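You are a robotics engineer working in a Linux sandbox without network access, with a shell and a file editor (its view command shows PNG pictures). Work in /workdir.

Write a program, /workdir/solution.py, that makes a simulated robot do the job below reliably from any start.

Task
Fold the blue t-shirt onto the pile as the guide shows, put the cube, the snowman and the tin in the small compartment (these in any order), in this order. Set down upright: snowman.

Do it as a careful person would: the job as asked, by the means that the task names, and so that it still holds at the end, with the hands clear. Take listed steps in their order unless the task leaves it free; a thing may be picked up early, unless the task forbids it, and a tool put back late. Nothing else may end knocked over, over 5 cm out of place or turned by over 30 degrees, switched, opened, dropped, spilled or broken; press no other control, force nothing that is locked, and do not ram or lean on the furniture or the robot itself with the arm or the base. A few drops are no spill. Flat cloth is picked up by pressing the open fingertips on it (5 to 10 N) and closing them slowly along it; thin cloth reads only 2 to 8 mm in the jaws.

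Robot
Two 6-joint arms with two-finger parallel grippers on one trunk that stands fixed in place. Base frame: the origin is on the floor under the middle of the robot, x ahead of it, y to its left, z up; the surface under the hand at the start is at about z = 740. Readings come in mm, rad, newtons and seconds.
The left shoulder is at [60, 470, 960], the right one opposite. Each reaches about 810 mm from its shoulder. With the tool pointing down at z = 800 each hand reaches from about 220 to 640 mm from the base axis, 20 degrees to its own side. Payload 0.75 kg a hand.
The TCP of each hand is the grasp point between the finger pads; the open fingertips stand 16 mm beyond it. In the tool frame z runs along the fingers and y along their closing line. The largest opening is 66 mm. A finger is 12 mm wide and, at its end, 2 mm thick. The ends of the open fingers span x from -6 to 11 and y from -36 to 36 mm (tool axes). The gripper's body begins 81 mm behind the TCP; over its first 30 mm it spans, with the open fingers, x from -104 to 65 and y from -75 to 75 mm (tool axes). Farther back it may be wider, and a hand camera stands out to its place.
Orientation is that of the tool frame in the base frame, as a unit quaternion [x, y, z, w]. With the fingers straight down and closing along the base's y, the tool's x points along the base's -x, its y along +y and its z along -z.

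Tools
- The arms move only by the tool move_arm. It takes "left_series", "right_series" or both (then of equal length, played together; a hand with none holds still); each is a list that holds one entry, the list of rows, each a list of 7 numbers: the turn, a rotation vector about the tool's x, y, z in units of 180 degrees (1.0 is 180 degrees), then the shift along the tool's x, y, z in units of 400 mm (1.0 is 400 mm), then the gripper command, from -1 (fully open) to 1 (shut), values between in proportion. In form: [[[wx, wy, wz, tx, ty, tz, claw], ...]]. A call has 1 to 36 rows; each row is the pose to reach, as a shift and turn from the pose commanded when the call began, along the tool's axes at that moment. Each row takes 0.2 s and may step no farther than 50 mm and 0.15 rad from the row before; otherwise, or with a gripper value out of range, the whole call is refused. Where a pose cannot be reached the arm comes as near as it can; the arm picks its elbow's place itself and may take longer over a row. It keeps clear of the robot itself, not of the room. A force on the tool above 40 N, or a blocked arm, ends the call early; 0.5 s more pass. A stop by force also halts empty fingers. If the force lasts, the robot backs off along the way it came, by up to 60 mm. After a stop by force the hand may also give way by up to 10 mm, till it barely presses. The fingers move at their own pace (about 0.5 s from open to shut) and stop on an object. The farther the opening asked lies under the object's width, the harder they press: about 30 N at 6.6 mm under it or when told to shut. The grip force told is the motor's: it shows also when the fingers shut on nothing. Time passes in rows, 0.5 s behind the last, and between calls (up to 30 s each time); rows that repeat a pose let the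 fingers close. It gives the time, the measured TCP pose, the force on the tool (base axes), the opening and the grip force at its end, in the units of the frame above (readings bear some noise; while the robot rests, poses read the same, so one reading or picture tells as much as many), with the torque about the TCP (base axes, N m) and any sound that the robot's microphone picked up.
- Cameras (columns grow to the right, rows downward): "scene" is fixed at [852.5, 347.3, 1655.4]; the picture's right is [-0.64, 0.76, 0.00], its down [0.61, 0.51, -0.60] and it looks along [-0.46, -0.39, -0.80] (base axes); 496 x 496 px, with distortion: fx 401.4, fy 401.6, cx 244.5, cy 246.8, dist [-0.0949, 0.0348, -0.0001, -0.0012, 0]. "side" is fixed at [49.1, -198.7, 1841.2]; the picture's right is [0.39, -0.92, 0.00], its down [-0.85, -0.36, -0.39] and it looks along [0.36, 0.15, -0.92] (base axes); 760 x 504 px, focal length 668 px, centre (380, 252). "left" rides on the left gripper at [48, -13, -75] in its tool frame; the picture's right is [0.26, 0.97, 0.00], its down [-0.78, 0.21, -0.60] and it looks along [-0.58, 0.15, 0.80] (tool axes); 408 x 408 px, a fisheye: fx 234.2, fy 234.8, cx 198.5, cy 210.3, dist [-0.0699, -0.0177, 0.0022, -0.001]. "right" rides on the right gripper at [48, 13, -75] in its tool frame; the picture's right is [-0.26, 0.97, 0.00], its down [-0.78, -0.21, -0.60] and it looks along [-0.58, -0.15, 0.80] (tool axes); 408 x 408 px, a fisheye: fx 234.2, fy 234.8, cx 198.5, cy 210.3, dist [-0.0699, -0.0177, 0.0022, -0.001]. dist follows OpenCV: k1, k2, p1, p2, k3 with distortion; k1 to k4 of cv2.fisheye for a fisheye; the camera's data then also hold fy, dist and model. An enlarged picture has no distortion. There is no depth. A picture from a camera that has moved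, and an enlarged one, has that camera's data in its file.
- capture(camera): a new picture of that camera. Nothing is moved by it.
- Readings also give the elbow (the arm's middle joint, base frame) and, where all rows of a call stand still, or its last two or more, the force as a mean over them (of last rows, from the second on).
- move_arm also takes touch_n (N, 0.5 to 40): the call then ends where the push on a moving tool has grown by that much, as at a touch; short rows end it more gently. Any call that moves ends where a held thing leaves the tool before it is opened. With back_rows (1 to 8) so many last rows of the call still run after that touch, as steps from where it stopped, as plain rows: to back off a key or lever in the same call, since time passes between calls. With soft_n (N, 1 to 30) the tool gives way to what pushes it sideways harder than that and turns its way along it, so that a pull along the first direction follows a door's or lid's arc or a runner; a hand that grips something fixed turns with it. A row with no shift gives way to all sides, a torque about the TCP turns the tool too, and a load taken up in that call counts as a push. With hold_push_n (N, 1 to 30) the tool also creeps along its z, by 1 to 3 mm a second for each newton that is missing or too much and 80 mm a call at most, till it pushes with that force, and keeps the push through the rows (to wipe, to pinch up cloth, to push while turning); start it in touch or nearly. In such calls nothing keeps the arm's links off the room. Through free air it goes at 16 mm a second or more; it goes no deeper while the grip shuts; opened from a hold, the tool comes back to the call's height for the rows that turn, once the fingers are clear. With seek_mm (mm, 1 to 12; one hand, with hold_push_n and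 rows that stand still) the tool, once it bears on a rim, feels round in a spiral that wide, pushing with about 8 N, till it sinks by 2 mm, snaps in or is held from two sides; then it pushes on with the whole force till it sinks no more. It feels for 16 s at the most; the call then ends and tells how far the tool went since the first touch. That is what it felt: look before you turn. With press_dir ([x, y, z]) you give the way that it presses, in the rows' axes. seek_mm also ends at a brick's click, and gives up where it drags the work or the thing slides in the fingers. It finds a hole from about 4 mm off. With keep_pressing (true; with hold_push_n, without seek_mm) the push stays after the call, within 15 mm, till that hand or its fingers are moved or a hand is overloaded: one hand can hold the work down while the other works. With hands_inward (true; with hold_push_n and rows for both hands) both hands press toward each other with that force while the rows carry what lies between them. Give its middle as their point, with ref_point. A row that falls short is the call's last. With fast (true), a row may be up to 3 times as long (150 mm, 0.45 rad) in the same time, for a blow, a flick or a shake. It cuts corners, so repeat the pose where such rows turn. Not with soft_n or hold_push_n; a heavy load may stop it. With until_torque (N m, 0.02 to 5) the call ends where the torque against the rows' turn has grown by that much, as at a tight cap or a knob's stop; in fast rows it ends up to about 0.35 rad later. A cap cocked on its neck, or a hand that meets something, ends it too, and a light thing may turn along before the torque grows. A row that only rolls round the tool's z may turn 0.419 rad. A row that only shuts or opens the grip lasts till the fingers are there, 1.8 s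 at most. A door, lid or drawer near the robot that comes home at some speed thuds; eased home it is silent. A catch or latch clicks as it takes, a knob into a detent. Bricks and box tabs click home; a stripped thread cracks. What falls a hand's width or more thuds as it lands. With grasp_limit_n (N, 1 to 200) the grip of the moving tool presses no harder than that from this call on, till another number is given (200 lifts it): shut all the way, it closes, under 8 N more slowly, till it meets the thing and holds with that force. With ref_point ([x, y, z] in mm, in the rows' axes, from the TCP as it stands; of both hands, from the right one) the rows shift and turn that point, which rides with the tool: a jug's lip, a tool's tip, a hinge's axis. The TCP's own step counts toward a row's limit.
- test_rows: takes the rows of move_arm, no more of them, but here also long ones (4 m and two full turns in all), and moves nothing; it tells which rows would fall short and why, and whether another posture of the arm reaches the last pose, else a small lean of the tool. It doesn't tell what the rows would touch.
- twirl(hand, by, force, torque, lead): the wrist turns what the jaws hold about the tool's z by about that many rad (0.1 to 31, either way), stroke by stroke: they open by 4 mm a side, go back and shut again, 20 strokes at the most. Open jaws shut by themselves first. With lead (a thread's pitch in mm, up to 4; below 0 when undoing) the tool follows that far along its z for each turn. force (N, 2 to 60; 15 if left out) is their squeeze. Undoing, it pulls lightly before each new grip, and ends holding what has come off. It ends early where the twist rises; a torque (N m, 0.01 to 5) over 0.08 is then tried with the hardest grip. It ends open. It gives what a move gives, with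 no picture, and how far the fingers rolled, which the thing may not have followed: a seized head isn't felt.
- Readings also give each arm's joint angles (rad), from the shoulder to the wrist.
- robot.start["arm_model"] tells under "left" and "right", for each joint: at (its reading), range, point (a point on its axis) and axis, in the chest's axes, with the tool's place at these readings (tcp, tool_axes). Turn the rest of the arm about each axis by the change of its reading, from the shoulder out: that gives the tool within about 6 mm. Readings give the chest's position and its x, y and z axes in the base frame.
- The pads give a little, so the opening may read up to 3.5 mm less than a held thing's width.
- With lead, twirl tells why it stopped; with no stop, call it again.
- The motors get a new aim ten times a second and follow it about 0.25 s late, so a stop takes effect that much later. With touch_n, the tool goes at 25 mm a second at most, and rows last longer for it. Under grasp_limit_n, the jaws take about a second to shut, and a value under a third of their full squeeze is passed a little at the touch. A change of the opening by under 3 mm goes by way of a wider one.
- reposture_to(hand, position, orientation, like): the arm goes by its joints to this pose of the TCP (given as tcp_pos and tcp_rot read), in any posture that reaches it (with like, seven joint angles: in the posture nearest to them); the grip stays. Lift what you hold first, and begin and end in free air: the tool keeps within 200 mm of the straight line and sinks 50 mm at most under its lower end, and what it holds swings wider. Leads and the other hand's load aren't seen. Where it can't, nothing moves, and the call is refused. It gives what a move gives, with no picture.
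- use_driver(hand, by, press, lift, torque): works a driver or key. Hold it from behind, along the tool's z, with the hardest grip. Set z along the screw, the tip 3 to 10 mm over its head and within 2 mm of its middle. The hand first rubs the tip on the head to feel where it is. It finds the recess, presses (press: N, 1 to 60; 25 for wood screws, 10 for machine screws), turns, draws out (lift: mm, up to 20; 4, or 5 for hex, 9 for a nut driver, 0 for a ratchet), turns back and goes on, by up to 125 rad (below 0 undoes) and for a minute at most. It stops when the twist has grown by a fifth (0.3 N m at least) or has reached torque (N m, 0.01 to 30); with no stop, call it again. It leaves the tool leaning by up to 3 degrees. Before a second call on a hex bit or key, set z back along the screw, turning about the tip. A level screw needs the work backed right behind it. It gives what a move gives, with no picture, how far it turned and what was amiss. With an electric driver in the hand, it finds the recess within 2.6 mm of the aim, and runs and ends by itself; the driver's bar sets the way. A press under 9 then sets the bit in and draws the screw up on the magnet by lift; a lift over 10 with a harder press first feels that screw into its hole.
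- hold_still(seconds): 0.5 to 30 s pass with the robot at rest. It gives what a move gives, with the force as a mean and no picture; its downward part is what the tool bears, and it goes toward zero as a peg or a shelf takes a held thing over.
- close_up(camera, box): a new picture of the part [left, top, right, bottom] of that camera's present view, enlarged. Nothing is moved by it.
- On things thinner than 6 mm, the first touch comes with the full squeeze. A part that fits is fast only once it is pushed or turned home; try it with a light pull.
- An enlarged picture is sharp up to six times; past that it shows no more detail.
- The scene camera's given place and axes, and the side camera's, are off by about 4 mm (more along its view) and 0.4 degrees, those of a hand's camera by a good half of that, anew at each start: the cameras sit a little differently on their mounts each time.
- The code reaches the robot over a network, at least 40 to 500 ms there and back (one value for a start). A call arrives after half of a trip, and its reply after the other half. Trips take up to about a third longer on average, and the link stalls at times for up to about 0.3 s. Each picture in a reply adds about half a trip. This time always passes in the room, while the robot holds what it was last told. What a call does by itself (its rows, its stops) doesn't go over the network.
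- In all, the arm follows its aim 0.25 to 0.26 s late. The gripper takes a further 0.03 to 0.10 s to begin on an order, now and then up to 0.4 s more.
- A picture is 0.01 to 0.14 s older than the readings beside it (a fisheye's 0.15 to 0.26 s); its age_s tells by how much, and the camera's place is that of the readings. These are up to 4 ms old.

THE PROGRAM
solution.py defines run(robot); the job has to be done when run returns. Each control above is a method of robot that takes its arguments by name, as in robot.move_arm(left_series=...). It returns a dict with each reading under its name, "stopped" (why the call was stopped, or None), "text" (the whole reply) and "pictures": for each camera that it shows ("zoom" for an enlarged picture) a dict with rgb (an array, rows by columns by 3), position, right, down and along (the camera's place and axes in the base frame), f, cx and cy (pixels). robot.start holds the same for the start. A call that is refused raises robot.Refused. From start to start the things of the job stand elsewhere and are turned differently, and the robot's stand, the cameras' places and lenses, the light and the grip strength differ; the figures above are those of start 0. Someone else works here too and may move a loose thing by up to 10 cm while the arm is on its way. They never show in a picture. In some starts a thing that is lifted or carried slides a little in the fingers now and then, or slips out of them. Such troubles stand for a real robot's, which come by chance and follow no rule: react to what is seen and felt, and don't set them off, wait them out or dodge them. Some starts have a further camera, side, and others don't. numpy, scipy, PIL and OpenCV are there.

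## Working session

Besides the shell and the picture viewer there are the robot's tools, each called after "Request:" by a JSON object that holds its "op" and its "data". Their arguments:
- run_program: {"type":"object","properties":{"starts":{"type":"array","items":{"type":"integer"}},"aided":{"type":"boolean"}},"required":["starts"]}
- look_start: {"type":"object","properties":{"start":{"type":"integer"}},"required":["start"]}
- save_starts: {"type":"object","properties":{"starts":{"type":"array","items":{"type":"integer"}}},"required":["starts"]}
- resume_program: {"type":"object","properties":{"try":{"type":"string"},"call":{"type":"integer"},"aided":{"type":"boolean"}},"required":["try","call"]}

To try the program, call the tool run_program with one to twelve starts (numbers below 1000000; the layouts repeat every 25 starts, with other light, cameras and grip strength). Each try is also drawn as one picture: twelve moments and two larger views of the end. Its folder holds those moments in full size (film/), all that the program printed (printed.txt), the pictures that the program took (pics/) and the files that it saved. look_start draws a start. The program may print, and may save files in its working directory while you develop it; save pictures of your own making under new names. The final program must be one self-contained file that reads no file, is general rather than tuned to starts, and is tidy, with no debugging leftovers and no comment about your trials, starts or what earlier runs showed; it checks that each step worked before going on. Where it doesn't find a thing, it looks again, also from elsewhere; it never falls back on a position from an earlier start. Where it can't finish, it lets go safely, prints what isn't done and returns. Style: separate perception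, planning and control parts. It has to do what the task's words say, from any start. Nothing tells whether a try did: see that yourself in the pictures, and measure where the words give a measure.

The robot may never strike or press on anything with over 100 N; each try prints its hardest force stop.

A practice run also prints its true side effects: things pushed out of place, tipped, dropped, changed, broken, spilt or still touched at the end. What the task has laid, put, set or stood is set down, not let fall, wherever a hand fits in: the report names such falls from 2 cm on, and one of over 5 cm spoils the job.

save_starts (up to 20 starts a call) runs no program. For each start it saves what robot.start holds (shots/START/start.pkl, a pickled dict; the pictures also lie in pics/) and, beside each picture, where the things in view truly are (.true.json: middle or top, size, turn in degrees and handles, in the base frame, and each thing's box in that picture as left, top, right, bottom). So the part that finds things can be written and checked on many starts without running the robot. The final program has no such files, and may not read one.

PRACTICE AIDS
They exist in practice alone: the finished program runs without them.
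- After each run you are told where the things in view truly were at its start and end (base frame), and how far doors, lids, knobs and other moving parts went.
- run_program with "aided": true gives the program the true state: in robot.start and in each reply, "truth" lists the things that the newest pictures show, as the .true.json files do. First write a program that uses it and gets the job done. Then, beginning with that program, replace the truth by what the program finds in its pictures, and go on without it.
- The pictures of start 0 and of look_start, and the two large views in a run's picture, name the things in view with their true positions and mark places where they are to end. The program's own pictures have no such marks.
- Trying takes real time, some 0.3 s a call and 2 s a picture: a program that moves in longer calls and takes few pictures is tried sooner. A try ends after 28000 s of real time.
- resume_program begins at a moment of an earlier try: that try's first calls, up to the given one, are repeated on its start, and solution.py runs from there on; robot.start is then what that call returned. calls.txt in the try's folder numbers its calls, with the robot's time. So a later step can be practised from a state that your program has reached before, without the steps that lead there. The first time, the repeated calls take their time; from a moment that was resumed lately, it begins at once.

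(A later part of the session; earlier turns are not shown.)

```bash
cd /workdir; cat src/h_job.py
```

```text
# ======================================================================================================================
# The job
# ======================================================================================================================

class Job:
    WORK_LEFT, WORK_RIGHT = 290.0, -245.0

    def __init__(self, rig):
        self.rig, self.sight = rig, None
        self.home, self.stacked, self.loaded = None, False, []

    def survey(self):
        map_table(self.rig)
        for hand in HANDS:
            calibrate(self.rig, hand)
            stand_by(self.rig, hand)
        self.sight = Sight(self.rig)
        self.sight.see_shirt()
        self.sight.see_hamper(self.sight.middle + (30, -380))
        self.sight.search(KINDS)

    def attempt(self, step, *arguments, tries=3):
        """Tries a step again, with free hands, as long as it runs into trouble."""
        for left in range(tries - 1, -1, -1):
            try:
                return step(*arguments)
            except Trouble:
                self.free_hands()
                if not left:
                    raise

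    def free_hands(self):
        """Lays down over the table whatever the hands hold, lets go and lifts them."""
        arms, ways, lifts = self.rig.arms, {}, {}
        for hand, arm in arms.items():
            held, arm.least_gap, arm.trim = arm.least_gap, None, np.zeros(6)
            if held == CLOTH_GAP and arm.position[2] > TABLE + 30:
                middle = self.sight.middle + (0, SIDE[hand] * 110)
                ways[hand] = [(at(middle + (x, 0), z), yaw_of(arm.rotation))
                              for x, z in ((30, arm.position[2]), (-70, TABLE + 25))]
            if held or arm.position[2] < TABLE + 110:
                lifts[hand] = 80 * UP
        if ways:
            self.rig.glide(**ways)
        if lifts:
            let_go(self.rig, lifts, max(max(arms[hand].gap for hand in lifts) + 12, 30))

    # Making room

    def clear_table(self):
        """Moves the small things and the hamper aside, as far as they are where the shirt is to be spread."""
        sight, shoulder = self.sight, self.rig.arms["left"].chain.shoulder[:2]
        for kind in sorted(KINDS, key=lambda kind: norm(sight.things[kind].xy - shoulder)):
            self.attempt(self.park, kind, tries=4)
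        self.attempt(self.make_hamper_room)

    def park(self, kind):
        sight, chain = self.sight, self.rig.arms["left"].chain
        if sight.see_thing(kind).xy[1] > self.WORK_LEFT:
            return
        grid, obstacles = Grid((180, 680), (280, 660), 2.0), sight.obstacles(kind)
        pictures = look_down(self.rig, np.array([sight.middle[0], 460.0]), 240, 420, ("left",))[0]
        spots = parking_spots(chain, wood_mask(*grid.view(pictures, TABLE)), grid, obstacles, sight.edge + 55)
        if not spots:
            raise Trouble(f"there is no free place for the {kind.name}")
        self.move_thing(Transfer(chain, sight.see_thing(kind), spots, obstacles), TABLE)

    def move_thing(self, plan, floor):
        kind = plan.thing.kind
        pick_up(self.rig, plan)
        set_down(self.rig, plan)
        self.sight.things[kind].xy = plan.goal[:2]
        if not self.sight.see_closely([kind], plan.goal[:2], floor):
            raise Trouble(f"the {kind.name} does not stand where it was set down")

    def make_hamper_room(self):
        hamper = self.sight.see_hamper()
        intrusion = hamper.world(*Hamper.rim(20.0)[0].T)[:, 1].max() - self.WORK_RIGHT
        if intrusion > 0:
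            self.move_hamper([(hamper.origin[0], hamper.origin[1] - intrusion - 25, wrap(hamper.angle))])

    def move_hamper(self, poses):
        """Slides the hamper on from where it was just seen, and checks that it got there."""
        hamper = self.sight.hamper
        hamper.angle = wrap(hamper.angle - 90) + 90
        self.home = self.home or (*hamper.origin, hamper.angle)
        slide_hamper(self.rig, hamper, poses)
        hamper = self.sight.see_hamper(poses[-1], self.stacked)
        if norm(hamper.origin - poses[-1][:2]) > 20 or abs(wrap(hamper.angle - poses[-1][2])) > 10:
            raise Trouble("the hamper did not follow the hand")

    def turn_hamper(self, goal, lane):
        """Takes the hamper to a pose; it is turned round on the way, with its middle no farther left than `lane`."""
        hamper = self.sight.see_hamper(with_shirt=self.stacked)
        angle, poses = wrap(hamper.angle - 90) + 90, [goal]
        if abs(angle - goal[2]) > 45:
            place = max(405.0, self.sight.edge + 150), min(hamper.origin[1], goal[1], lane)
            poses = [(*place, angle), (*place, goal[2]), (goal[0], place[1], goal[2]), goal]
        self.move_hamper(poses)

    # Spreading the shirt

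    def spread(self):
        """Works the shirt till it lies flat, face down, with its hem toward the robot."""
        tried = []
        for done in range(14):
            shirt = self.sight.see_shirt()
            hem = len(shirt.points) > SPREAD_AREA and shirt.square_end((222, 278), range(360))
            sleeves = min(len(shirt.sleeve(side)) for side in (1, -1)) if hem else 0
            flat = hem and shirt.length > 322 and sleeves > (3000 if done < 6 else 1500)
            if flat and abs(wrap(shirt.frame.angle)) < 15 and not shirt.print_shows:
                return shirt
            halved = sleeves > 700 and abs(wrap(shirt.frame.angle)) > 140
            name, step, grips = self.way_to_spread(shirt, halved, tried)
            tried.append(name)
            try:
                step(grips)
            except Trouble:
                self.free_hands()
        raise Trouble("the t-shirt does not come to lie flat")

    def way_to_spread(self, shirt, halved, tried):
        """The most promising way that the hands can reach, and that has not just been tried twice."""
        ways, opened = [], len(shirt.points) > SPREAD_AREA
        turn_over = opened and shirt.print_shows and not halved and "other side" not in tried[-2:]
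        if halved:
            ways.append(("folded shoulders", self.lay_by_shoulders, folded_shoulder_grips(shirt)))
        if opened and not turn_over:
            ways.append(("shoulders", self.lay_by_shoulders, open_shoulder_grips(shirt)))
            ways.append(("sleeves", self.lay_by_sleeves, sleeve_grips(shirt)))
        name, step = ("other side", self.turn_over) if turn_over else ("one corner", self.lay_by_corner)
        corners = first_grips(shirt)[:3]
        ways += [(name, step, dict(right=corners[(k + tried.count(name) // 2) % len(corners)])) for k in range(2)]
        for way in ways:
            fresh = tried[-2:] != [way[0]] * 2 or way[0] == name
            if way[2] and fresh and orient_grips(self.rig.arms, way[2], self.rig.guide) < 250:
                return way
        return "middle", self.bring_to_middle, shirt

    def bring_to_middle(self, shirt):
        """The hand that reaches it best takes the shirt by a corner and draws it to the middle."""
        choices = [(hand, corner_grip(shirt, tip, 15.0, 46.0)) for hand in HANDS for tip, _ in shirt.tips()]
        hand, grip = min(choices, key=lambda choice: orient_grips(self.rig.arms, dict([choice]), self.rig.guide))
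        stand_by(self.rig, OTHER[hand])
        pinch(self.rig, {hand: grip}, 45)
        yaw, goal = yaw_of(grip.rotation), self.sight.middle + (0, -SIDE[hand] * 40)
        self.rig.glide(**{hand: [(at(grip.point, 960), yaw), (at(goal, 1000), yaw), (at(goal - (70, 0), 790), yaw)]})
        let_go(self.rig, {hand: 80 * UP})

    def drag_out(self, twist):
        """The right hand hangs the shirt and drags it to the right, so that the other sleeve trails."""
        x, arm = self.sight.near + 150, self.rig.arms["right"]
        stand_by(self.rig, "left")
        way = [((x, 0, 1050), 50), ((x - 20, 130, 1190), 60), ((x - 20, 170, 1080), 60), ((x, 50, 1030), 55),
               ((x, -230, 950), 35)]
        self.rig.glide(right=[(arm.position + 90 * UP, yaw_of(arm.rotation))] + [(p, yaw + twist) for p, yaw in way])
        centre = np.array([x, 40.0])
        return Shirt(Grid.around(centre, 170), look_down(self.rig, centre, 170, 330, ("left",)))

    def turn_over(self, grips):
        """Changes the sleeve that the right hand holds, so that the shirt comes to lie with its other side up."""
        rig = self.rig
        stand_by(rig, "left")
        pinch(rig, grips, 45, 2)
        shirt = self.drag_out(0)
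        stand_by(rig, "left")
        rig.glide(right=[(at(rig.arms["right"].position + (0, 60, 0), TABLE + 30), 35)])
        let_go(rig, dict(right=90 * UP))
        self.lay_by_corner(dict(right=corner_grip(shirt, trailing_corner(shirt)[0])))

    def lay_by_corner(self, grips):
        """The right hand drags the shirt out by a corner, and the left hand takes the end that trails."""
        stand_by(self.rig, "left")
        pinch(self.rig, grips, 45, 2)
        for twist in (0, -50):
            shirt = self.drag_out(twist)
            corner, is_cuff = trailing_corner(shirt)
            if is_cuff:
                break
        self.lay_by_sleeves(dict(left=corner_grip(shirt, corner)), twist)

    def lay_by_sleeves(self, grips, twist=0.0):
        """Hangs the shirt by both sleeves and lays it toward the robot. The shoulders come to lie over the body."""
        rig, near = self.rig, self.sight.near
        left, right = rig.arms["left"], rig.arms["right"]
        pinch(rig, grips, tries=2)
        span = min(norm(left.position - right.position) + 30, 290)
        rig.glide(lean=15, left=[(left.position + 60 * UP, yaw_of(left.rotation)), ((near + 270, span / 2, 1040), -60)],
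                  right=[(right.position + 40 * UP, yaw_of(right.rotation)), ((near + 270, -span / 2, 1040), 60 + twist)])
        span = stretch(rig, 430)
        rig.glide(lean=15, **abreast(rig, [(near + 320, 0, 990), (near + 180, 0, 830), (near + 50, 0, 756)], span))
        let_go(rig, {hand: np.array([0, SIDE[hand] * 15, 60]) for hand in HANDS}, 35)

    def lay_by_shoulders(self, grips):
        """Hangs the shirt by its shoulders and lays it away from the robot, hem first."""
        rig, near = self.rig, self.sight.near
        pinch(rig, grips, tries=2)
        span = np.clip(norm(rig.arms["left"].position - rig.arms["right"].position), 225, 265)
        rig.glide(**{hand: [(arm.position + 50 * UP, yaw_of(arm.rotation))]
                     + [((near + x, SIDE[hand] * span / 2, z), -SIDE[hand] * 72) for x, z in ((100, 1000), (5, 1100))]
                     for hand, arm in rig.arms.items()})
        span = stretch(rig, 315, 6)
        stations = [(near - 25, 0, 1060), (near + 60, 0, 1000), (near + 190, 0, 830), (near + 280, 0, 750)]
        rig.glide(**abreast(rig, stations, span))
        lay_off(rig, {hand: direction(0) for hand in HANDS}, 28)

    # Folding it

    def see_in_frame(self, shirt):
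        """Looks at the shirt again, in the frame that it had when it lay flat."""
        now = self.sight.see_shirt()
        now.set_frame(shirt.frame)
        now.width = shirt.width
        return now

    def fold_side(self, shirt, hand):
        """Folds the side next to a hand in, by its cuff and, if that does not follow, by the corner of its hem."""
        rig, side = self.rig, SIDE[hand]
        for _ in range(5):
            if len(shirt.sleeve(side)) > 300:
                grip, plan = cuff_grip(shirt, side), cuff_fold_steps
            elif (side * shirt.v[shirt.u < 70]).max() > HEM_LINE + 24:
                grip, plan = hem_grip(shirt, side), hem_fold_steps
            else:
                return shirt
            self.fold_in(shirt, hand, grip, plan)
            shirt = self.see_in_frame(shirt)
        raise Trouble("a side of the t-shirt does not stay folded in")

    def fold_in(self, shirt, hand, grip, plan):
        try:
            pinch(self.rig, {hand: grip}, tries=2)
            take_over(self.rig, {hand: plan(self.rig.arms[hand], shirt, grip, SIDE[hand])})
            lay_off(self.rig, {hand: -SIDE[hand] * shirt.frame.across}, 32)
        except Trouble:
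            self.free_hands()

    def fold(self):
        """Spreads the shirt, folds its sides in and then folds it along its length. Gives the packet."""
        shirt = self.spread()
        for hand in HANDS:
            shirt = self.fold_side(shirt, hand)
        for _ in range(3):
            if not 120 < shirt.centre_on_sides(15, 280) < 180 or shirt.u.max() < 300:
                break
            shirt.length = shirt.u.max()
            grips = collar_grips(shirt)
            try:
                pinch(self.rig, grips, tries=2)
                take_over(self.rig, length_fold_steps(self.rig.arms, shirt, grips))
                lay_off(self.rig, {hand: -shirt.frame.along for hand in HANDS}, 36)
                return self.see_packet(shirt.frame)
            except Trouble:
                self.free_hands()
                shirt = self.see_in_frame(shirt)
        raise Trouble("the t-shirt does not lie folded to the pile's size")

    def see_packet(self, frame):
        packet = self.sight.see_shirt(TABLE + 10)
        packet.set_frame(frame)
        packet.centre_on_sides(packet.u.min() + 25, packet.u.max() - 45)
        if not (150 < np.ptp(packet.u) < 205 and 135 < np.ptp(packet.v) < 200):
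            raise Trouble("the t-shirt does not lie folded to the pile's size")
        return packet

    def stack(self):
        """Folds the shirt, brings the hamper beside it and lays it on the pile."""
        rig, sight = self.rig, self.sight
        self.clear_table()
        packet = self.fold()
        right_edge = packet.points[:, 1].min()
        self.attempt(self.turn_hamper, (max(372.0, sight.edge + 50), right_edge - 145, 180.0), right_edge - 215)
        pile = pile_on(sight.hamper, sight.hamper_pictures)
        self.pile = sight.hamper.local(pile.frame.origin), pile.frame.angle - sight.hamper.angle
        carry = Carry(self.see_packet(packet.frame))
        pinch(rig, carry.grips, 40, 2)
        take_over(rig, carry.steps(rig.arms, pile.frame, TABLE, Hamper.PILE_TOP))
        draw_out(rig, {hand: -SIDE[hand] * pile.frame.across for hand in HANDS}, 46, Carry.BITE + 8)
        self.stacked, sight.shirt = True, None

    # Filling the small compartment

    def load(self, kind):
        sight = self.sight
        spot = compartment_spot(sight.see_hamper(with_shirt=True), kind)
        thing = sight.see_thing(kind)
        self.move_thing(Transfer(self.rig.arms["left"].chain, thing, [spot], sight.obstacles(kind)), Hamper.FLOOR)
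        self.loaded.append(kind)

    def do(self):
        self.survey()
        self.attempt(self.stack)
        self.attempt(self.turn_hamper, (max(425.0, self.sight.edge + 165), 0.0, 180.0), 0.0)
        self.smooth()
        for kind in KINDS:
            self.attempt(self.load, kind, tries=4)
        self.attempt(self.turn_hamper, self.home, -250.0)

    def smooth(self):
        pass


def run(robot):
    job = Job(Rig(robot))
    job.do()
    for hand in HANDS:
        stand_by(job.rig, hand)
```

```bash
cd /workdir; cat src/e_plan1.py
```

```text
# ======================================================================================================================
# Planning: the shirt
# ======================================================================================================================

SPREAD_AREA = 48000
FOLD_LINE, HEM_LINE, CUFF_SHIFT = 73.0, 68.0, 18.0


def corner_grip(shirt, corner, depth=13.0, opening=36.0, slack=45.0, pitch=0.0):
    """Closes across a corner of the cloth."""
    inward = shirt.inward(corner)
    return Grip(corner + depth * inward, heading(inward) + 90, opening, slack, pitch=pitch)


def first_grips(shirt):
    """Where the right hand may take the shirt to hang it, the best first: a cuff on its side, or what sticks out."""
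    middle, tips = shirt.points.mean(0), [tip for tip, _ in shirt.tips()]
    corners = sorted(tips, key=lambda tip: 0.25 * (tip - middle)[1] - norm(tip - middle))
    if len(shirt.points) > SPREAD_AREA:
        cuffs = [lower for lower, _ in shirt.cuffs() if lower[1] < middle[1]]
        corners = cuffs + sorted(tips, key=lambda tip: tip[1] - 0.3 * tip[0])
    return [corner_grip(shirt, corner, 15.0, 46.0, slack=30.0, pitch=22.0) for corner in corners]


def sleeve_grips(shirt):
    """A cuff that shows, and the tip of the outline that lies as far from it as the other cuff would."""
    cuffs, pairs = shirt.cuffs(), []
    for lower, _ in cuffs:
        tip = max((tip for tip, _ in shirt.tips()), key=lambda tip: norm(tip - lower))
        others = [other[0] for other in cuffs if min(norm(corner - tip) for corner in other) < 25]
        pairs.append((abs(norm(tip - lower) - 370), lower, others[0] if others else tip))
    misfit, *corners = min(pairs, key=lambda pair: pair[0], default=[np.inf])
    if misfit > 70:
        return None
    return dict(zip(HANDS, [corner_grip(shirt, corner) for corner in sorted(corners, key=lambda corner: -corner[1])]))


def trailing_corner(shirt):
    """Of a shirt dragged to the right: the corner to take at its left end, and whether that is a cuff's lower one."""
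    tip = shirt.points[shirt.points[:, 1].argmax()]
    for lower, upper in shirt.cuffs():
        if norm(upper - tip) < 20 and lower[0] < upper[0]:
            return lower, True
    return tip, False


def folded_shoulder_grips(shirt):
    """With the shoulders folded down over the body, toward the robot: the sleeves' top edges beside the body."""
    frame, grips = shirt.frame, {}
    for side in (1, -1):
        tucked = shirt.sleeve_step(side) > 1.5
        v = side * (shirt.width / 2 + (12 if tucked else 17))
        slope = np.nan_to_num(shirt.along(v + side * 8)[0] - shirt.along(v - side * 4)[0]) / 12
        inward = unit(frame.along - side * frame.across * np.clip(slope, -0.3, 0.35))
        grips["left" if side * frame.across[1] > 0 else "right"] = Grip.on_edge(
            frame.world(shirt.along(v)[0], v), inward, 14 if tucked else 17, slack=15)
    return grips if all(np.isfinite(grip.point).all() for grip in grips.values()) else None


def open_shoulder_grips(shirt):
    """With the collar in the outline, on the side away from the robot: the sleeves' top edges beyond the seams."""
    tips, grips = shirt.collar(), {}
    if not tips or abs(wrap(heading(np.diff(shirt.on_outline(*tips), axis=0)[0]) - 90)) > 70:
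        return None
    for hand, tip in zip(("right", "left"), tips):
        index = tip + SIDE[hand] * min(shirt.shoulder_length(tip, SIDE[hand]) - 8, 112)
        before, edge, after = shirt.on_outline(index - 12, index, index + 12)
        grips[hand] = Grip.on_edge(edge, left_of(unit(after - before)), 16, slack=20)
    return grips


def arc(arm, start, end, height, count=8, twist=(0.0, 0.0, 0.0)):
    """Steps along half an ellipse, on which the hand also makes a turn, given as a vector in degrees."""
    steps = []
    for share in np.arange(1, count + 1) / count:
        position = start + (end - start) * (1 - np.cos(np.pi * share)) / 2 + UP * height * np.sin(np.pi * share)
        steps.append(reachable(arm.chain, position, turn(np.radians(twist) * share) @ arm.rotation, speed=150))
    return steps


def cuff_grip(shirt, side):
    """The outermost end of a sleeve of the flat shirt."""
    sleeve = shirt.sleeve(side)
    u = sleeve[(side * sleeve[:, 1]).argmax(), 0] - 16
    edge = shirt.frame.world(u, shirt.across(u)[(1 + side) // 2])
    return Grip.on_edge(edge, -side * shirt.frame.across, 22, slack=10, scoop=22)


def cuff_fold_steps(arm, shirt, grip, side):
    """Takes a cuff over the shirt, so that its side follows and comes to lie along the fold line."""
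    frame = shirt.frame
    reach = side * frame.local(grip.end)[1] - FOLD_LINE
    end = grip.end - side * frame.across * (2 * reach - 4) + CUFF_SHIFT * frame.along
    return arc(arm, at(grip.end, TABLE + 3), at(end, TABLE + 14.5 - 2.5 * side), 0.58 * reach)


def hem_grip(shirt, side):
    """The shirt's side at a corner of the hem."""
    u = shirt.u[(side * shirt.v - 0.4 * shirt.u).argmax()] + 14
    edge = shirt.frame.world(u, shirt.across(u)[(1 + side) // 2])
    return Grip.on_edge(edge, -side * shirt.frame.across, 17, slack=10, scoop=15, yaw=shirt.frame.angle)


def hem_fold_steps(arm, shirt, grip, side):
    """Takes a corner of the hem over the fold line; the fingers turn with it."""
    end = shirt.frame.world(14, side * (2 * HEM_LINE - shirt.width / 2 + 15))
    return arc(arm, at(grip.end, TABLE + 3), at(end, TABLE + 9), 42, 6, side * 32 * at(shirt.frame.along, 0))


def collar_grips(shirt):
    """The shoulders to both sides of the collar, once the sides are folded in."""
    frame, grips = shirt.frame, {}
    for hand, edge in zip(("right", "left"), shirt.across(shirt.length - 45)):
        v = SIDE[hand] * min(abs(edge) - 8, 70)
        grips[hand] = Grip.on_edge(frame.world(shirt.along(v)[1], v), direction(frame.angle + 180 + SIDE[hand] * 30), 18,
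                                   slack=10)
    return grips


def length_fold_steps(arms, shirt, grips):
    """Takes the shoulders over to the hem, so that the collar lies on top."""
    fold, ways = (shirt.length - 26) / 2, {}
    for hand, grip in grips.items():
        u, v = shirt.frame.local(grip.end)
        end = at(shirt.frame.world(2 * fold - u, v), TABLE + 18)
        ways[hand] = arc(arms[hand], at(grip.end, TABLE + 3), end, 95, 12, -SIDE[hand] * 50 * UP)
    return kept_apart(arms, ways)


class Carry:
    """Takes the folded shirt up by its sides at the collar's end, and lays it on the pile from the fold on.

    The packet's frame runs from the collar to the fold, the pile's from its middle to the collar.
    """

    BITE, SCOOP, STEEP, FOLD_AT, SPREAD = 28.0, 30.0, 75.0, -80.0, 0.0

    def __init__(self, packet):
        self.frame = frame = packet.frame
        self.fold = np.mean([packet.u[side * packet.v > 40].max() for side in (1, -1)]) - 2
        u = np.nanmean([packet.along(v)[0] for v in (-60, 60)]) + 26
        self.reach = self.fold - u
        self.grips = {hand: Grip.on_edge(frame.world(u, packet.across(u)[int(hand == "left")]),
                                         -SIDE[hand] * frame.across, self.BITE, 8, slack=0, scoop=self.SCOOP,
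                                         yaw=frame.angle) for hand in HANDS}

    def step(self, arm, position, slope, spin):
        """The hand turns with the cloth's slope, and by `spin` about the vertical."""
        side, angle = SIDE[arm.name], self.frame.angle + spin
        slant = np.radians(self.SCOOP + 18 * np.sin(np.radians(slope))) * at(direction(angle + 90 - side * 90), 0)
        return reachable(arm.chain, position, turn(-slant) @ tool(angle + 0.8 * side * slope), speed=140)

    def steps(self, arms, pile, floor, level):
        """From a packet that lies on the level `floor` to a pile whose top is at `level`."""
        spin, ways = wrap(pile.angle - self.frame.angle - 180), {}
        run, rise = self.reach * direction(self.STEEP)
        for hand, grip in self.grips.items():
            arm, way = arms[hand], []
            v = self.frame.local(grip.end)[1]
            for slope in np.linspace(0, self.STEEP, 8)[1:]:
                u, z = np.array([self.reach, self.reach - 2]) * direction(slope)
                wider = SIDE[hand] * self.SPREAD * slope / self.STEEP
                way.append(self.step(arm, at(self.frame.world(self.fold - u, v + wider), floor + 5 + z), slope, 0))
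            v, high = v + SIDE[hand] * self.SPREAD, max(floor, level) + rise + 22
            ends = at(self.frame.world(self.fold - run, v), high), at(pile.world(self.FOLD_AT + 8, -v), high)
            for share in np.r_[(1 - np.cos(np.linspace(0, np.pi, 15))) / 2, 1, 1, 1]:
                way.append(self.step(arm, ends[0] + share * (ends[1] - ends[0]), self.STEEP, share * spin))
            for slope in np.linspace(self.STEEP, 0, 8):
                u, z = np.array([self.reach, self.reach - 6]) * direction(slope)
                position = at(pile.world(self.FOLD_AT + u - 18 * (slope / self.STEEP) ** 2, -v), level + 8 + z)
                way.append(self.step(arm, position, slope, spin))
            ways[hand] = way
        return kept_apart(arms, ways)


# ======================================================================================================================
# Planning: the hamper and the small things
# ======================================================================================================================

def slide_steps(arm, hamper, poses):
    """For a hand that holds the hamper's divider: the Steps that take the hamper through poses of x, y and heading."""
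    last, steps = np.array([*hamper.origin, hamper.angle]), []
    for pose in np.array(poses, float):
        count = int(max(norm(pose[:2] - last[:2]) / 18, abs(pose[2] - last[2]) / 7)) + 2
        for x, y, angle in np.linspace(last, pose, count + 1)[1:]:
            position = at(Frame((x, y), angle).world(Hamper.DIVIDER, 0), TABLE + 12)
            yaw = yaw_of(arm.rotation) + angle - hamper.angle
            steps.append(Step(position, eased(arm.chain, position, leaned(arm.chain, position, tool(yaw)))))
        last = pose
    return steps


class Obstacles:
    """What stands about on the table, as upright posts in rows of x, y, radius and the height of the top."""

    def __init__(self, guide, things=(), shirt=None, hamper=None):
        posts = [(*thing.xy, thing.kind.width * (0.68 if thing.kind.square else 0.5), thing.floor + thing.kind.height)
                 for thing in things]
        if shirt is not None:
            posts += [(*point, 4.0, TABLE + 50) for point in shirt.outline[::10]]
        if hamper is not None:
            posts += [(*point, 1.0, Hamper.RIM) for point in hamper.world(*Hamper.rim(12.0)[0].T)]
            posts += [(*hamper.world(Hamper.DIVIDER, v), 1.0, Hamper.RIM) for v in range(-108, 109, 12)]
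            posts += [(*hamper.world(Hamper.PILE + 85, v), 6.0, Hamper.PILE_TOP + 30) for v in range(-80, 81, 10)]
        self.guide, self.posts = guide, np.array(posts + [(0.0, 0.0, 0.0, 0.0)])

    def room(self, centres, radii):
        """How far a set of balls stays off the posts, the guide and the table."""
        aside = np.linalg.norm(centres[:, None, :2] - self.posts[:, :2], axis=-1) - self.posts[:, 2]
        above = centres[:, None, 2] - self.posts[:, 3]
        rooms = np.where(above > 0, np.hypot(np.maximum(aside, 0), above), aside) - radii[:, None]
        return min(rooms.min(), self.guide.room(centres, radii), (centres[:, 2] - radii).min() - TABLE + 8)

    def hand_room(self, chain, position, rotation, opening):
        centres, radii = chain.balls(position, rotation)
        fingers = np.array([(0, side * (opening / 2 + 1 + back / 8), -back) for side in (-1, 1) for back in (3, 20, 40)])
        return self.room(np.r_[position + fingers @ rotation.T, centres[1:]], np.r_[[4.0, 6.0, 9.0] * 2, radii[1:]])

    def highest_between(self, start, end, margin):
        line = np.linspace(start[:2], end[:2], 30)
        aside = np.linalg.norm(line[:, None] - self.posts[:, :2], axis=-1).min(0) - self.posts[:, 2]
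        return np.max(self.posts[aside < margin, 3], initial=TABLE)


class Transfer:
    """How a hand takes a thing and sets it down at one of several spots, leaning alike at both so it stays upright.

    A spot is a point on the floor there with the yaws that the hand may have.
    """

    PAST_WAIST = 8.0

    def __init__(self, chain, thing, spots, obstacles):
        self.chain, self.thing, self.obstacles = chain, thing, obstacles
        self.opening, self.release = min(OPEN, thing.kind.width + 26), thing.kind.width + 9
        yaws = thing.angle + np.arange(0, 360, 90 if thing.kind.square else 15)
        plans = []
        for pitch in np.arange(0, 51, 5.0):
            take = min((self.pose(thing.waist, yaw, pitch, self.opening) for yaw in yaws), key=lambda pose: pose[0])
            puts = [self.pose(spot + thing.kind.waist * UP, yaw, pitch, self.release, self.errand(spot))
                    for spot, choice in spots for yaw in choice]
            put = min(puts, key=lambda pose: pose[0])
            plans.append((take[0] + put[0] + 0.6 * pitch, take[1:], put[1:]))
        self.cost, self.take, self.put = min(plans, key=lambda plan: plan[0])
        self.goal = self.put[0] - self.PAST_WAIST * self.put[1][:, 2] - thing.kind.waist * UP

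    def errand(self, spot):
        climb = self.obstacles.highest_between(self.thing.xy, spot, 60) - TABLE
        return 0.02 * norm(spot[:2] - self.thing.xy) + 0.2 * climb

    def pose(self, waist, yaw, pitch, opening, cost=0.0):
        """The cost, the position and the rotation for holding a thing's waist."""
        rotation = tool(yaw, pitch)
        position = waist + self.PAST_WAIST * rotation[:, 2]
        strain = self.chain.strain(np.array([position, position + 70 * UP]), np.array([rotation[:, 2]] * 2)).max()
        roll = abs(wrap(yaw - bearing(self.chain, position)))
        cost += 20 * max(strain + 3, 0) + 0.06 * roll + 3 * max(0, roll - 120)
        if cost < 400:
            cost += 4 * max(9 - self.obstacles.hand_room(self.chain, position, rotation, opening), 0)
        return cost, position, rotation

    def carry_steps(self):
        """Low over the table and whatever lies between, turning only about the vertical."""
        (start, first), (end, last) = self.take, self.put
        rise = self.obstacles.highest_between(start, end, 60) + 14 - self.thing.floor
        toward = [bearing(self.chain, position) for position in (start, end)]
        yaws = [angle + wrap(yaw_of(rotation) - angle) for angle, rotation in zip(toward, (first, last))]
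        steps = []
        for share in np.linspace(0, 1, 9):
            position = at(start + share * (end - start), start[2] + rise)
            rotation = turn(np.radians(share * (yaws[1] - yaws[0])) * UP) @ first
            steps.append(Step(position, eased(self.chain, position, rotation), speed=140))
        return steps


def parking_spots(chain, bare, grid, obstacles, nearest_x):
    """Spots on bare wood at the left, out of the way of the folding."""
    free = grow(bare, -40 / grid.pitch)
    points = table_points((max(nearest_x, 290), 601), (355, 571), 30)
    return [(point, [bearing(chain, point) + twist for twist in (-45, 0, 45)]) for point in points
            if grid.value(free, point) and obstacles.room(point[None] + 12 * UP, np.zeros(1)) > 19
            and (np.linalg.norm(obstacles.posts[:, :2] - point[:2], axis=1) > 100).all()
            and obstacles.guide.room(point[None], np.zeros(1)) > 80]


def compartment_spot(hamper, kind):
    """The things stand in a row along the small compartment; the fingers close along that row."""
    u, v = {TIN: (0, 62), CUBE: (6, -2), SNOWMAN: (2, -64)}[kind]
    return at(hamper.world(Hamper.COMPARTMENT + u, v), Hamper.FLOOR), [hamper.angle, hamper.angle + 180]
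```

```bash
cd /workdir; cat src/c_cloth.py src/f_hands.py src/g_sight.py
```

```text
# ======================================================================================================================
# Perception: cloth
# ======================================================================================================================

def colour_masks(picture):
    """Channels that tell how far each pixel is the blue shirt, the pile's top, and the robot."""
    tint = tints(picture.rgb, 0.8)
    red, yellow = np.moveaxis(tint[..., :2] - picture.wood, -1, 0)
    bare = (np.abs(red) < 0.08) & (np.abs(yellow) < 0.1)
    light = tint[..., 2] - np.percentile(tint[bare, 2] if bare.sum() > 500 else tint[..., 2], 75)
    cool = red < -0.3
    blue = cool & (yellow < 0.46 * red)
    dark = (light < -1.1) & ~cool & (red < 0.55)
    return np.dstack([blue, cool & ~blue, dark]).astype(np.uint8) * 255


def largest(mask):
    count, labels, stats, _ = cv2.connectedComponentsWithStats(mask.astype(np.uint8))
    return labels == 1 + stats[1:, cv2.CC_STAT_AREA].argmax() if count > 1 else mask


def footprint(grid, views, z, channel=0):
    """Where every view that sees the level z shows this colour."""
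    shown, denied = np.zeros(grid.shape, bool), np.zeros(grid.shape, bool)
    points = grid.points(z)
    for picture in [picture for view in views for picture in view]:
        masks, seen = picture.sample(points, colour_masks(picture))
        inside = masks[..., channel] > 127
        shown |= seen & inside
        denied |= seen & ~inside & ~grow(masks[..., 2] > 127, 2)
    return shown & ~denied


def filled(mask):
    contours, _ = cv2.findContours(mask.astype(np.uint8), cv2.RETR_EXTERNAL, cv2.CHAIN_APPROX_NONE)
    return cv2.drawContours(np.zeros(mask.shape, np.uint8), contours, -1, 1, -1) > 0


def evenly(outline):
    """An outline smoothed, running anticlockwise, with one point to the millimetre."""
    line = sum(np.roll(outline, shift, 0) for shift in range(-2, 3)) / 5
    line = line if cv2.contourArea(line.astype(np.float32), True) > 0 else line[::-1]
    run = np.r_[0, np.cumsum(np.linalg.norm(np.diff(line, axis=0), axis=1))]
    return np.array([np.interp(np.arange(0, run[-1]), run, column) for column in line.T]).T


class Shape:
    """An outline on the table, as the points inside it, one to the square millimetre, in a frame of its own."""

    def __init__(self, points, frame):
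        self.points = points
        self.set_frame(frame)

    def set_frame(self, frame):
        self.frame = frame
        self.u, self.v = frame.local(self.points).T

    def along(self, v):
        """The least and the greatest u on the line v; not numbers where it misses the shape."""
        u = self.u[np.abs(self.v - v) < 1.5]
        return np.array([u.min(), u.max()] if len(u) > 8 else [np.nan, np.nan])

    def across(self, u):
        v = self.v[np.abs(self.u - u) < 1.5]
        return np.array([v.min(), v.max()] if len(v) > 8 else [np.nan, np.nan])

    def centre_on_sides(self, first, last):
        """Lays the u axis midway between the sides, as they run between two values of u. Gives their distance."""
        stations = np.linspace(first, last, 12)
        sides = np.array([self.across(u) for u in stations])
        known = ~np.isnan(sides[:, 0])
        if known.sum() < 4:
            return 0.0
        slope, offset = np.polyfit(stations[known], sides[known].mean(1), 1)
        self.set_frame(Frame(self.frame.world(0, offset), self.frame.angle + np.degrees(np.arctan(slope))))
        return float(np.median(np.diff(sides[known])))


class Shirt(Shape):
    """The blue shirt. Where its hem shows, `width` is the hem's and the frame runs from its middle into the body."""

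    def __init__(self, grid, views, z=TABLE + 4):
        blue = largest(footprint(grid, views, z))
        whole = grow(grow(filled(blue), -2), 2)
        if whole.sum() < 4000:
            raise Trouble("the blue t-shirt is not in sight")
        points = grid.where(whole)
        super().__init__(points, Frame(points.mean(0), 0))
        contours, _ = cv2.findContours(whole.astype(np.uint8), cv2.RETR_EXTERNAL, cv2.CHAIN_APPROX_NONE)
        self.outline = evenly(grid.xy(max(contours, key=len)[:, 0]))
        self.print_shows = (whole & ~blue).sum() > 250
        self.width = self.length = None

    def square_end(self, widths, angles, depth=70.0):
        """Looks for an end of the outline that is square and of a width in this range, and sets the frame there."""
        sparse, best = self.points[::7], (0.965, None)
        for angle in angles:
            u, v = Frame((0, 0), angle).local(sparse).T
            end = np.partition(u, 40)[40]
            band = v[(u > end + 10) & (u < end + depth)]
            low, high = np.percentile(band, [2, 98]) @ np.array([[98, -2], [-2, 98]]) / 96
            fill = 7 * (u < end + depth).sum() / ((high - low) * depth)
            if widths[0] < high - low < widths[1] and fill > best[0]:
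                best = fill, Frame(Frame((0, 0), angle).world(end, (low + high) / 2), angle)
        if best[1] is not None:
            self.set_frame(best[1])
            self.length = self.u[np.abs(self.v) < 60].max()
            self.width = self.centre_on_sides(15, 170 if self.length > 290 else depth + 10)
            self.set_frame(Frame(self.frame.world(np.nanmedian([self.along(v)[0] for v in range(-60, 61, 20)]), 0),
                                 self.frame.angle))
            self.length = self.u[np.abs(self.v) < 60].max()
        return best[1] is not None

    def on_outline(self, *indices):
        return self.outline[np.array(indices) % len(self.outline)]

    def bends(self):
        """By how many degrees the outline turns at each of its points; above zero at a corner that points outward."""
        chords = np.roll(self.outline, -13, 0) - self.outline
        headings = np.degrees(np.arctan2(chords[:, 1], chords[:, 0]))
        return wrap(headings - np.roll(headings, 13))

    def corners(self, least):
        """Pairs of indices of neighbouring corners that point outward."""
        bends = self.bends()
        peaks = np.max([np.roll(bends, shift) for shift in range(-14, 15)], 0)
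        corners = np.flatnonzero((bends > least) & (bends >= peaks))
        return zip(corners, np.r_[corners[1:], corners[:1] + len(bends)])

    def cuffs(self):
        """The sleeves' ends that lie flat in the outline, each as its corner at the underarm and its other corner."""
        cuffs = []
        for a, b in self.corners(38):
            before, first, second, after = self.on_outline(a - 60, a, b, b + 60)
            if 42 < norm(second - first) < 86 and b - a < 1.14 * norm(second - first):
                flares = np.array([first - before, after - second]) @ unit(second - first)
                if flares.min() < 30 and np.ptp(flares) > 6:
                    cuffs.append((first, second) if flares[0] > flares[1] else (second, first))
        return cuffs

    def collar(self):
        """The indices of the collar's two tips, where the outline shows it between long, sloping shoulders."""
        for a, b in self.corners(22):
            first, second = self.on_outline(a, b)
            frame = Frame((first + second) / 2, heading(second - first) - 90)
            dips = -frame.local(self.on_outline(*range(a, b)))[:, 0]
            hollow = 60 < norm(second - first) < 100 and 5 < dips.max() < 26 and dips.mean() > 0.5 * dips.max()
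            tops = [frame.local(self.on_outline(*(tip + side * np.array([0, 60, 110])))) * (-1, side)
                    for tip, side in ((a, -1), (b, 1))]
            slopes = np.array([[90 - heading(run) for run in np.diff(top, axis=0)] for top in tops])
            if hollow and (slopes > (3, -25)).all() and (slopes < (55, 65)).all():
                return a, b
        return None

    def shoulder_length(self, tip, side):
        """How far the outline runs smoothly from a tip of the collar, along the shoulder and the sleeve's top edge."""
        bends = np.take(self.bends(), tip + side * np.arange(70, 125), mode="wrap")
        return 70 + int(np.argmax(np.r_[(bends < -16) | (bends > 45), True]))

    def sleeve(self, side):
        """The points, as u and v, of what lies beyond the body on its left (1) or right (-1) side."""
        beyond = (side * self.v > self.width / 2 + 10) & (self.u > 60)
        return np.c_[self.u[beyond], self.v[beyond]]

    def sleeve_step(self, side):
        """With the shoulders folded down over the body: how far a sleeve's underside sticks out past its top edge."""
        tops = np.array([self.along(side * (self.width / 2 + out))[0] for out in range(7, 62, 2)])
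        tops = tops[~np.isnan(tops)]
        return (np.maximum.accumulate(tops) - tops).max() if len(tops) >= 15 else np.inf

    def tips(self):
        """The corners that stick out of the outline, the farthest first, each with the way into the cloth."""
        sparse = self.points[::3]
        hull = cv2.convexHull(sparse.astype(np.float32))[:, 0]
        tips = []
        for point in hull[np.argsort(-np.linalg.norm(hull - sparse.mean(0), axis=1))]:
            if all(norm(point - other) > 55 for other, _ in tips):
                tips.append((point, self.inward(point)))
        return tips

    def inward(self, point):
        return unit(self.points[np.linalg.norm(self.points - point, axis=1) < 35].mean(0) - point)

def pinch(rig, grips, hover=25.0, tries=1):
    """Takes hold of cloth: the open fingertips press on it and close slowly. A hand that gets none bites deeper."""
    if any(grip.rotation is None for grip in grips.values()):
        orient_grips(rig.arms, grips, rig.guide)
    rig.travel(**{hand: Step(at(grip.point, grip.z + hover + 45), grip.rotation, grip.opening)
                  for hand, grip in grips.items()})
    rig.move(**{hand: Step(at(grip.point, grip.z + hover), speed=150) for hand, grip in grips.items()})
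    rig.trim(*grips)
    steps = {}
    for hand, grip in grips.items():
        low = grip.z + 8 * abs(grip.rotation[2, 0])
        steps[hand] = [Step(at(grip.point, low + grip.opening / 2 * abs(grip.rotation[2, 1])), speed=80),
                       Step(press=PINCH_PRESS, seconds=0.4),
                       Step(at(grip.end + 4 * unit(grip.end - grip.point), low), None, 0, PINCH_PRESS, seconds=1.0)]
    try:
        rig.move(False, **steps)
    except Halted:
        for grip in grips.values():
            grip.z += 4
    for hand in grips:
        arm = rig.arms[hand]
        arm.trim, arm.least_gap = np.zeros(6), CLOTH_GAP if CLOTH_GAP < arm.gap < 12 else None
    empty = {hand: grip.deeper() for hand, grip in grips.items() if not rig.arms[hand].least_gap}
    if empty:
        let_go(rig, {hand: 45 * UP for hand in empty})
        if tries == 1:
            raise Trouble("the fingers got no cloth")
        pinch(rig, empty, hover, tries - 1)


def take_over(rig, ways):
    """Hands that hold cloth follow lists of Steps. If they are stopped, they let go; two hands first go back."""
    try:
        rig.move(**ways)
    except Halted:
        if len(ways) > 1:
            passed = np.argmin([norm(step.position - rig.arms["left"].position) for step in ways["left"]])
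            rig.move(**{hand: way[passed::-1] for hand, way in ways.items()})
        let_go(rig, {hand: 70 * UP for hand in ways})
        raise


def let_go(rig, shifts, opening=30.0):
    """Opens hands and takes each away by its shift."""
    steps = {}
    for hand, shift in shifts.items():
        arm = rig.arms[hand]
        position, arm.least_gap = arm.position + shift, None
        steps[hand] = [Step(opening=opening, seconds=0.4),
                       Step(position, eased(arm.chain, position, arm.rotation), speed=150)]
    rig.move(**steps)


def lay_off(rig, onward, opening):
    """Lets go of laid cloth: one finger stays while the other opens the way `onward`, so the edge can unroll there."""
    steps = {}
    for hand, way in onward.items():
        arm = rig.arms[hand]
        free, arm.least_gap = arm.position + at(way * opening / 2, 2), None
        steps[hand] = [Step(position, eased(arm.chain, position, arm.rotation), opening, speed=120, seconds=0.6)
                       for position in (free, free + at(way * 5, 55))]
    rig.move(**steps)


def draw_out(rig, outward, opening, back):
    """Lets go of cloth that lies on a slanting finger, and draws that finger out from under it."""
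    steps = {}
    for hand, way in outward.items():
        arm = rig.arms[hand]
        rise, arm.least_gap = opening / 2 * abs(arm.rotation[2, 1]), None
        places = [arm.position + at(way * out, rise + up) for out, up in ((0.4 * opening, 0), (back, 6), (back + 12, 60))]
        steps[hand] = [Step(position, eased(arm.chain, position, arm.rotation), opening, speed=110, seconds=0.6)
                       for position in places]
    rig.move(**steps)


def stretch(rig, most, pull=8.0):
    """Draws the hands apart till the cloth between them holds them back. Gives the span at which it is just taut."""
    left, right = rig.arms["left"], rig.arms["right"]
    while True:
        between = left.position - right.position
        lag = norm(between) - norm(left.pose()[0] - right.pose()[0])
        if lag > pull or norm(between) > most:
            return norm(between) - lag - 6
        rig.move(**{hand: Step(rig.arms[hand].position + SIDE[hand] * 6 * unit(between)) for hand in HANDS})


def abreast(rig, stations, span):
    """Ways for both hands, `span` apart along y, whose middle passes these points."""
    between = rig.arms["left"].position - rig.arms["right"].position
    return {hand: [(np.add(station, (0, SIDE[hand] * span / 2, 0)),
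                    yaw_of(rig.arms[hand].rotation) + wrap(90 - heading(between))) for station in stations]
            for hand in HANDS}


def stand_by(rig, hand):
    """Takes an empty hand up and to its own side."""
    rig.travel(**{hand: Step([330, SIDE[hand] * 380, 1000], tool(-SIDE[hand] * 30, 30), OPEN)})


def slide_hamper(rig, hamper, poses):
    """The right hand takes the hamper by its divider and slides it through poses of x, y and heading."""
    arm, total = rig.arms["right"], poses[-1][2] - hamper.angle
    yaw = min((hamper.angle - 90, hamper.angle + 90),
              key=lambda yaw: max(abs(wrap(yaw - 20)), abs(wrap(yaw - 20) + total)))
    hold = at(hamper.world(Hamper.DIVIDER, 0), TABLE + 11)
    rotation = eased(arm.chain, hold, leaned(arm.chain, hold, tool(yaw)))
    rig.travel(right=Step(hold + 110 * UP, eased(arm.chain, hold + 110 * UP, rotation), 22))
    rig.move(right=Step(hold - 34 * rotation[:, 2], rotation, speed=150))
    rig.trim("right")
    rig.move(right=[Step(hold, speed=70), Step(opening=0, seconds=0.8)])
    arm.trim = np.zeros(6)
    if not 0.8 < arm.gap < 7 or arm.pose()[0][2] > Hamper.RIM - 5:
        raise Trouble("the fingers missed the hamper's divider")
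    arm.least_gap = CLOTH_GAP
    rig.move(right=slide_steps(arm, hamper, poses))
    let_go(rig, dict(right=75 * UP), 20)


def pick_up(rig, plan):
    """The left hand takes a small thing."""
    arm, (position, rotation), width = rig.arms["left"], plan.take, plan.thing.kind.width
    near = position - 52 * rotation[:, 2]
    high = at(near, TABLE + 125)
    rig.travel(left=Step(high, eased(arm.chain, high, rotation), plan.opening))
    rig.move(left=Step(near, rotation, speed=120))
    rig.trim("left")
    rig.move(left=[Step(position, speed=70), Step(opening=width - 8, seconds=0.8), Step(seconds=0.2)])
    arm.trim = np.zeros(6)
    if not width - 5.5 < arm.gap < width + 3:
        let_go(rig, dict(left=near - position + 30 * UP), plan.opening)
        raise Trouble(f"the fingers missed the {plan.thing.kind.name}")
    arm.least_gap = width - 6.5


def set_down(rig, plan):
    """The left hand carries its thing to the planned spot, lowers it onto the floor there and lets go."""
    arm, (position, rotation) = rig.arms["left"], plan.put
    rig.move(left=plan.carry_steps())
    rig.trim("left")
    rig.move(left=[Step(position + 6 * UP, rotation, speed=70), Step(position - UP, speed=20), Step(seconds=0.2)])
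    arm.least_gap, arm.trim = None, np.zeros(6)
    rig.move(left=[Step(opening=plan.release, seconds=0.8), Step(position - 55 * rotation[:, 2], speed=70)])
    let_go(rig, dict(left=50 * UP), plan.release)


class Sight:
    """Looks at things with the hands' cameras, and keeps where they were last seen."""

    def __init__(self, rig):
        self.rig, self.things, self.hamper, self.shirt = rig, {}, None, None
        views = look_down(rig, np.array([420.0, 0.0]), 300, 430)
        self.edge = table_edge(views[0] + views[1])
        rig.guide = Guide(look_down(rig, np.array([600.0, -40.0]), 280, 400, ("left",))[0])
        offset = np.mean([arm.calibration.x[9] for arm in rig.arms.values()])
        self.near = max(270 + offset, min(self.edge + 10, 322 + offset))
        self.middle = np.array([self.near + 170, 0.0])

    def obstacles(self, but=None):
        things = [thing for kind, thing in self.things.items() if kind is not but]
        return Obstacles(self.rig.guide, things, self.shirt, self.hamper)

    def see_shirt(self, z=TABLE + 4):
        for shift in ((0, 0), (0, -170), (0, 170), (-120, 0)):
            centre = self.middle + shift
            try:
                views = look_down(self.rig, centre, 290, 430, HANDS, (2, 1))
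                self.shirt = Shirt(Grid.around(centre, 290), views, z)
                return self.shirt
            except Trouble as trouble:
                last = trouble
        raise last

    def see_hamper(self, expected=None, with_shirt=False):
        """Looks with the right hand, till the hamper is seen from right above it."""
        first = self.hamper.origin if expected is None else np.array(expected[:2], float)
        places = [first + shift for shift in ((0, 0), (0, 0), (0, -130), (0, 130), (90, 0), (-90, 0))]
        for centre in places:
            pictures = look_down(self.rig, centre, 225, 400, ("right",))[0]
            try:
                pile = pile_place(pictures, Grid.around(centre, 260, 2.0), with_shirt)
                places[1][:] = pile
                hamper = Hamper(pictures, pile)
            except Trouble:
                continue
            if norm(hamper.origin - centre) < 45 or centre is not places[0]:
                self.hamper, self.hamper_pictures = hamper, pictures
                return hamper
            places[1][:] = hamper.origin
        raise Trouble("the hamper is not in sight")

    def best_sighting(self, kind, pictures, centre, radius, floor=TABLE, skip=()):
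        grid = Grid.around(centre, radius, 4.0)
        places = grid.points(floor)
        keep = (places[..., 0] > self.edge) & (self.rig.guide.room(places[..., None, :], np.zeros(1)) > 10)
        for point in skip:
            keep &= np.linalg.norm(places[..., :2] - point, axis=-1) > 45
        keep[0, 0] = True
        return max((Thing(kind, picture, places[keep][:, :2], floor) for picture in pictures),
                   key=lambda thing: thing.score)

    def see_closely(self, kinds, centre, floor=TABLE):
        """Looks with the left hand from close above, for one of these kinds of things. Gives the thing, or None."""
        for _ in range(3):
            pictures = look_down(self.rig, centre, 85, 250, ("left",))[0]
            thing = max((self.best_sighting(kind, pictures, centre, 45, floor) for kind in kinds),
                        key=lambda thing: thing.score / thing.kind.least)
            if norm(thing.xy - centre) < 30 or thing.score < 0.6 * thing.kind.least:
                break
            centre = thing.xy
        if not thing.found:
            return None
        self.things[thing.kind] = thing
        return thing

    def search(self, kinds, first=()):
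        """Looks over the table from one place after another, and closely at what might be one of these things."""
        missing = list(kinds)
        shifts = ((20, 220), (-70, 60), (60, 420), (130, 80), (-90, 330), (0, -120), (0, 560))
        for centre in [*first, *(self.middle + shifts)]:
            pictures = look_down(self.rig, centre, 250, 400, ("left",), (2, 2))[0]
            checked = [thing.xy for kind, thing in self.things.items() if kind not in missing]
            for _ in range(5):
                guess = max((self.best_sighting(kind, pictures, centre, 230, skip=checked) for kind in KINDS),
                            key=lambda thing: thing.score)
                if guess.score < 0.22:
                    break
                thing = self.see_closely(KINDS, guess.xy)
                checked.append(guess.xy)
                missing = [kind for kind in missing if not thing or kind is not thing.kind]
                if not missing:
                    return
        raise Trouble(f"the {missing[0].name} is not in sight")

    def see_thing(self, kind):
        last = self.things[kind]
        if not self.see_closely([kind], last.xy, last.floor):
            self.search([kind], [last.xy])
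        return self.things[kind]
```

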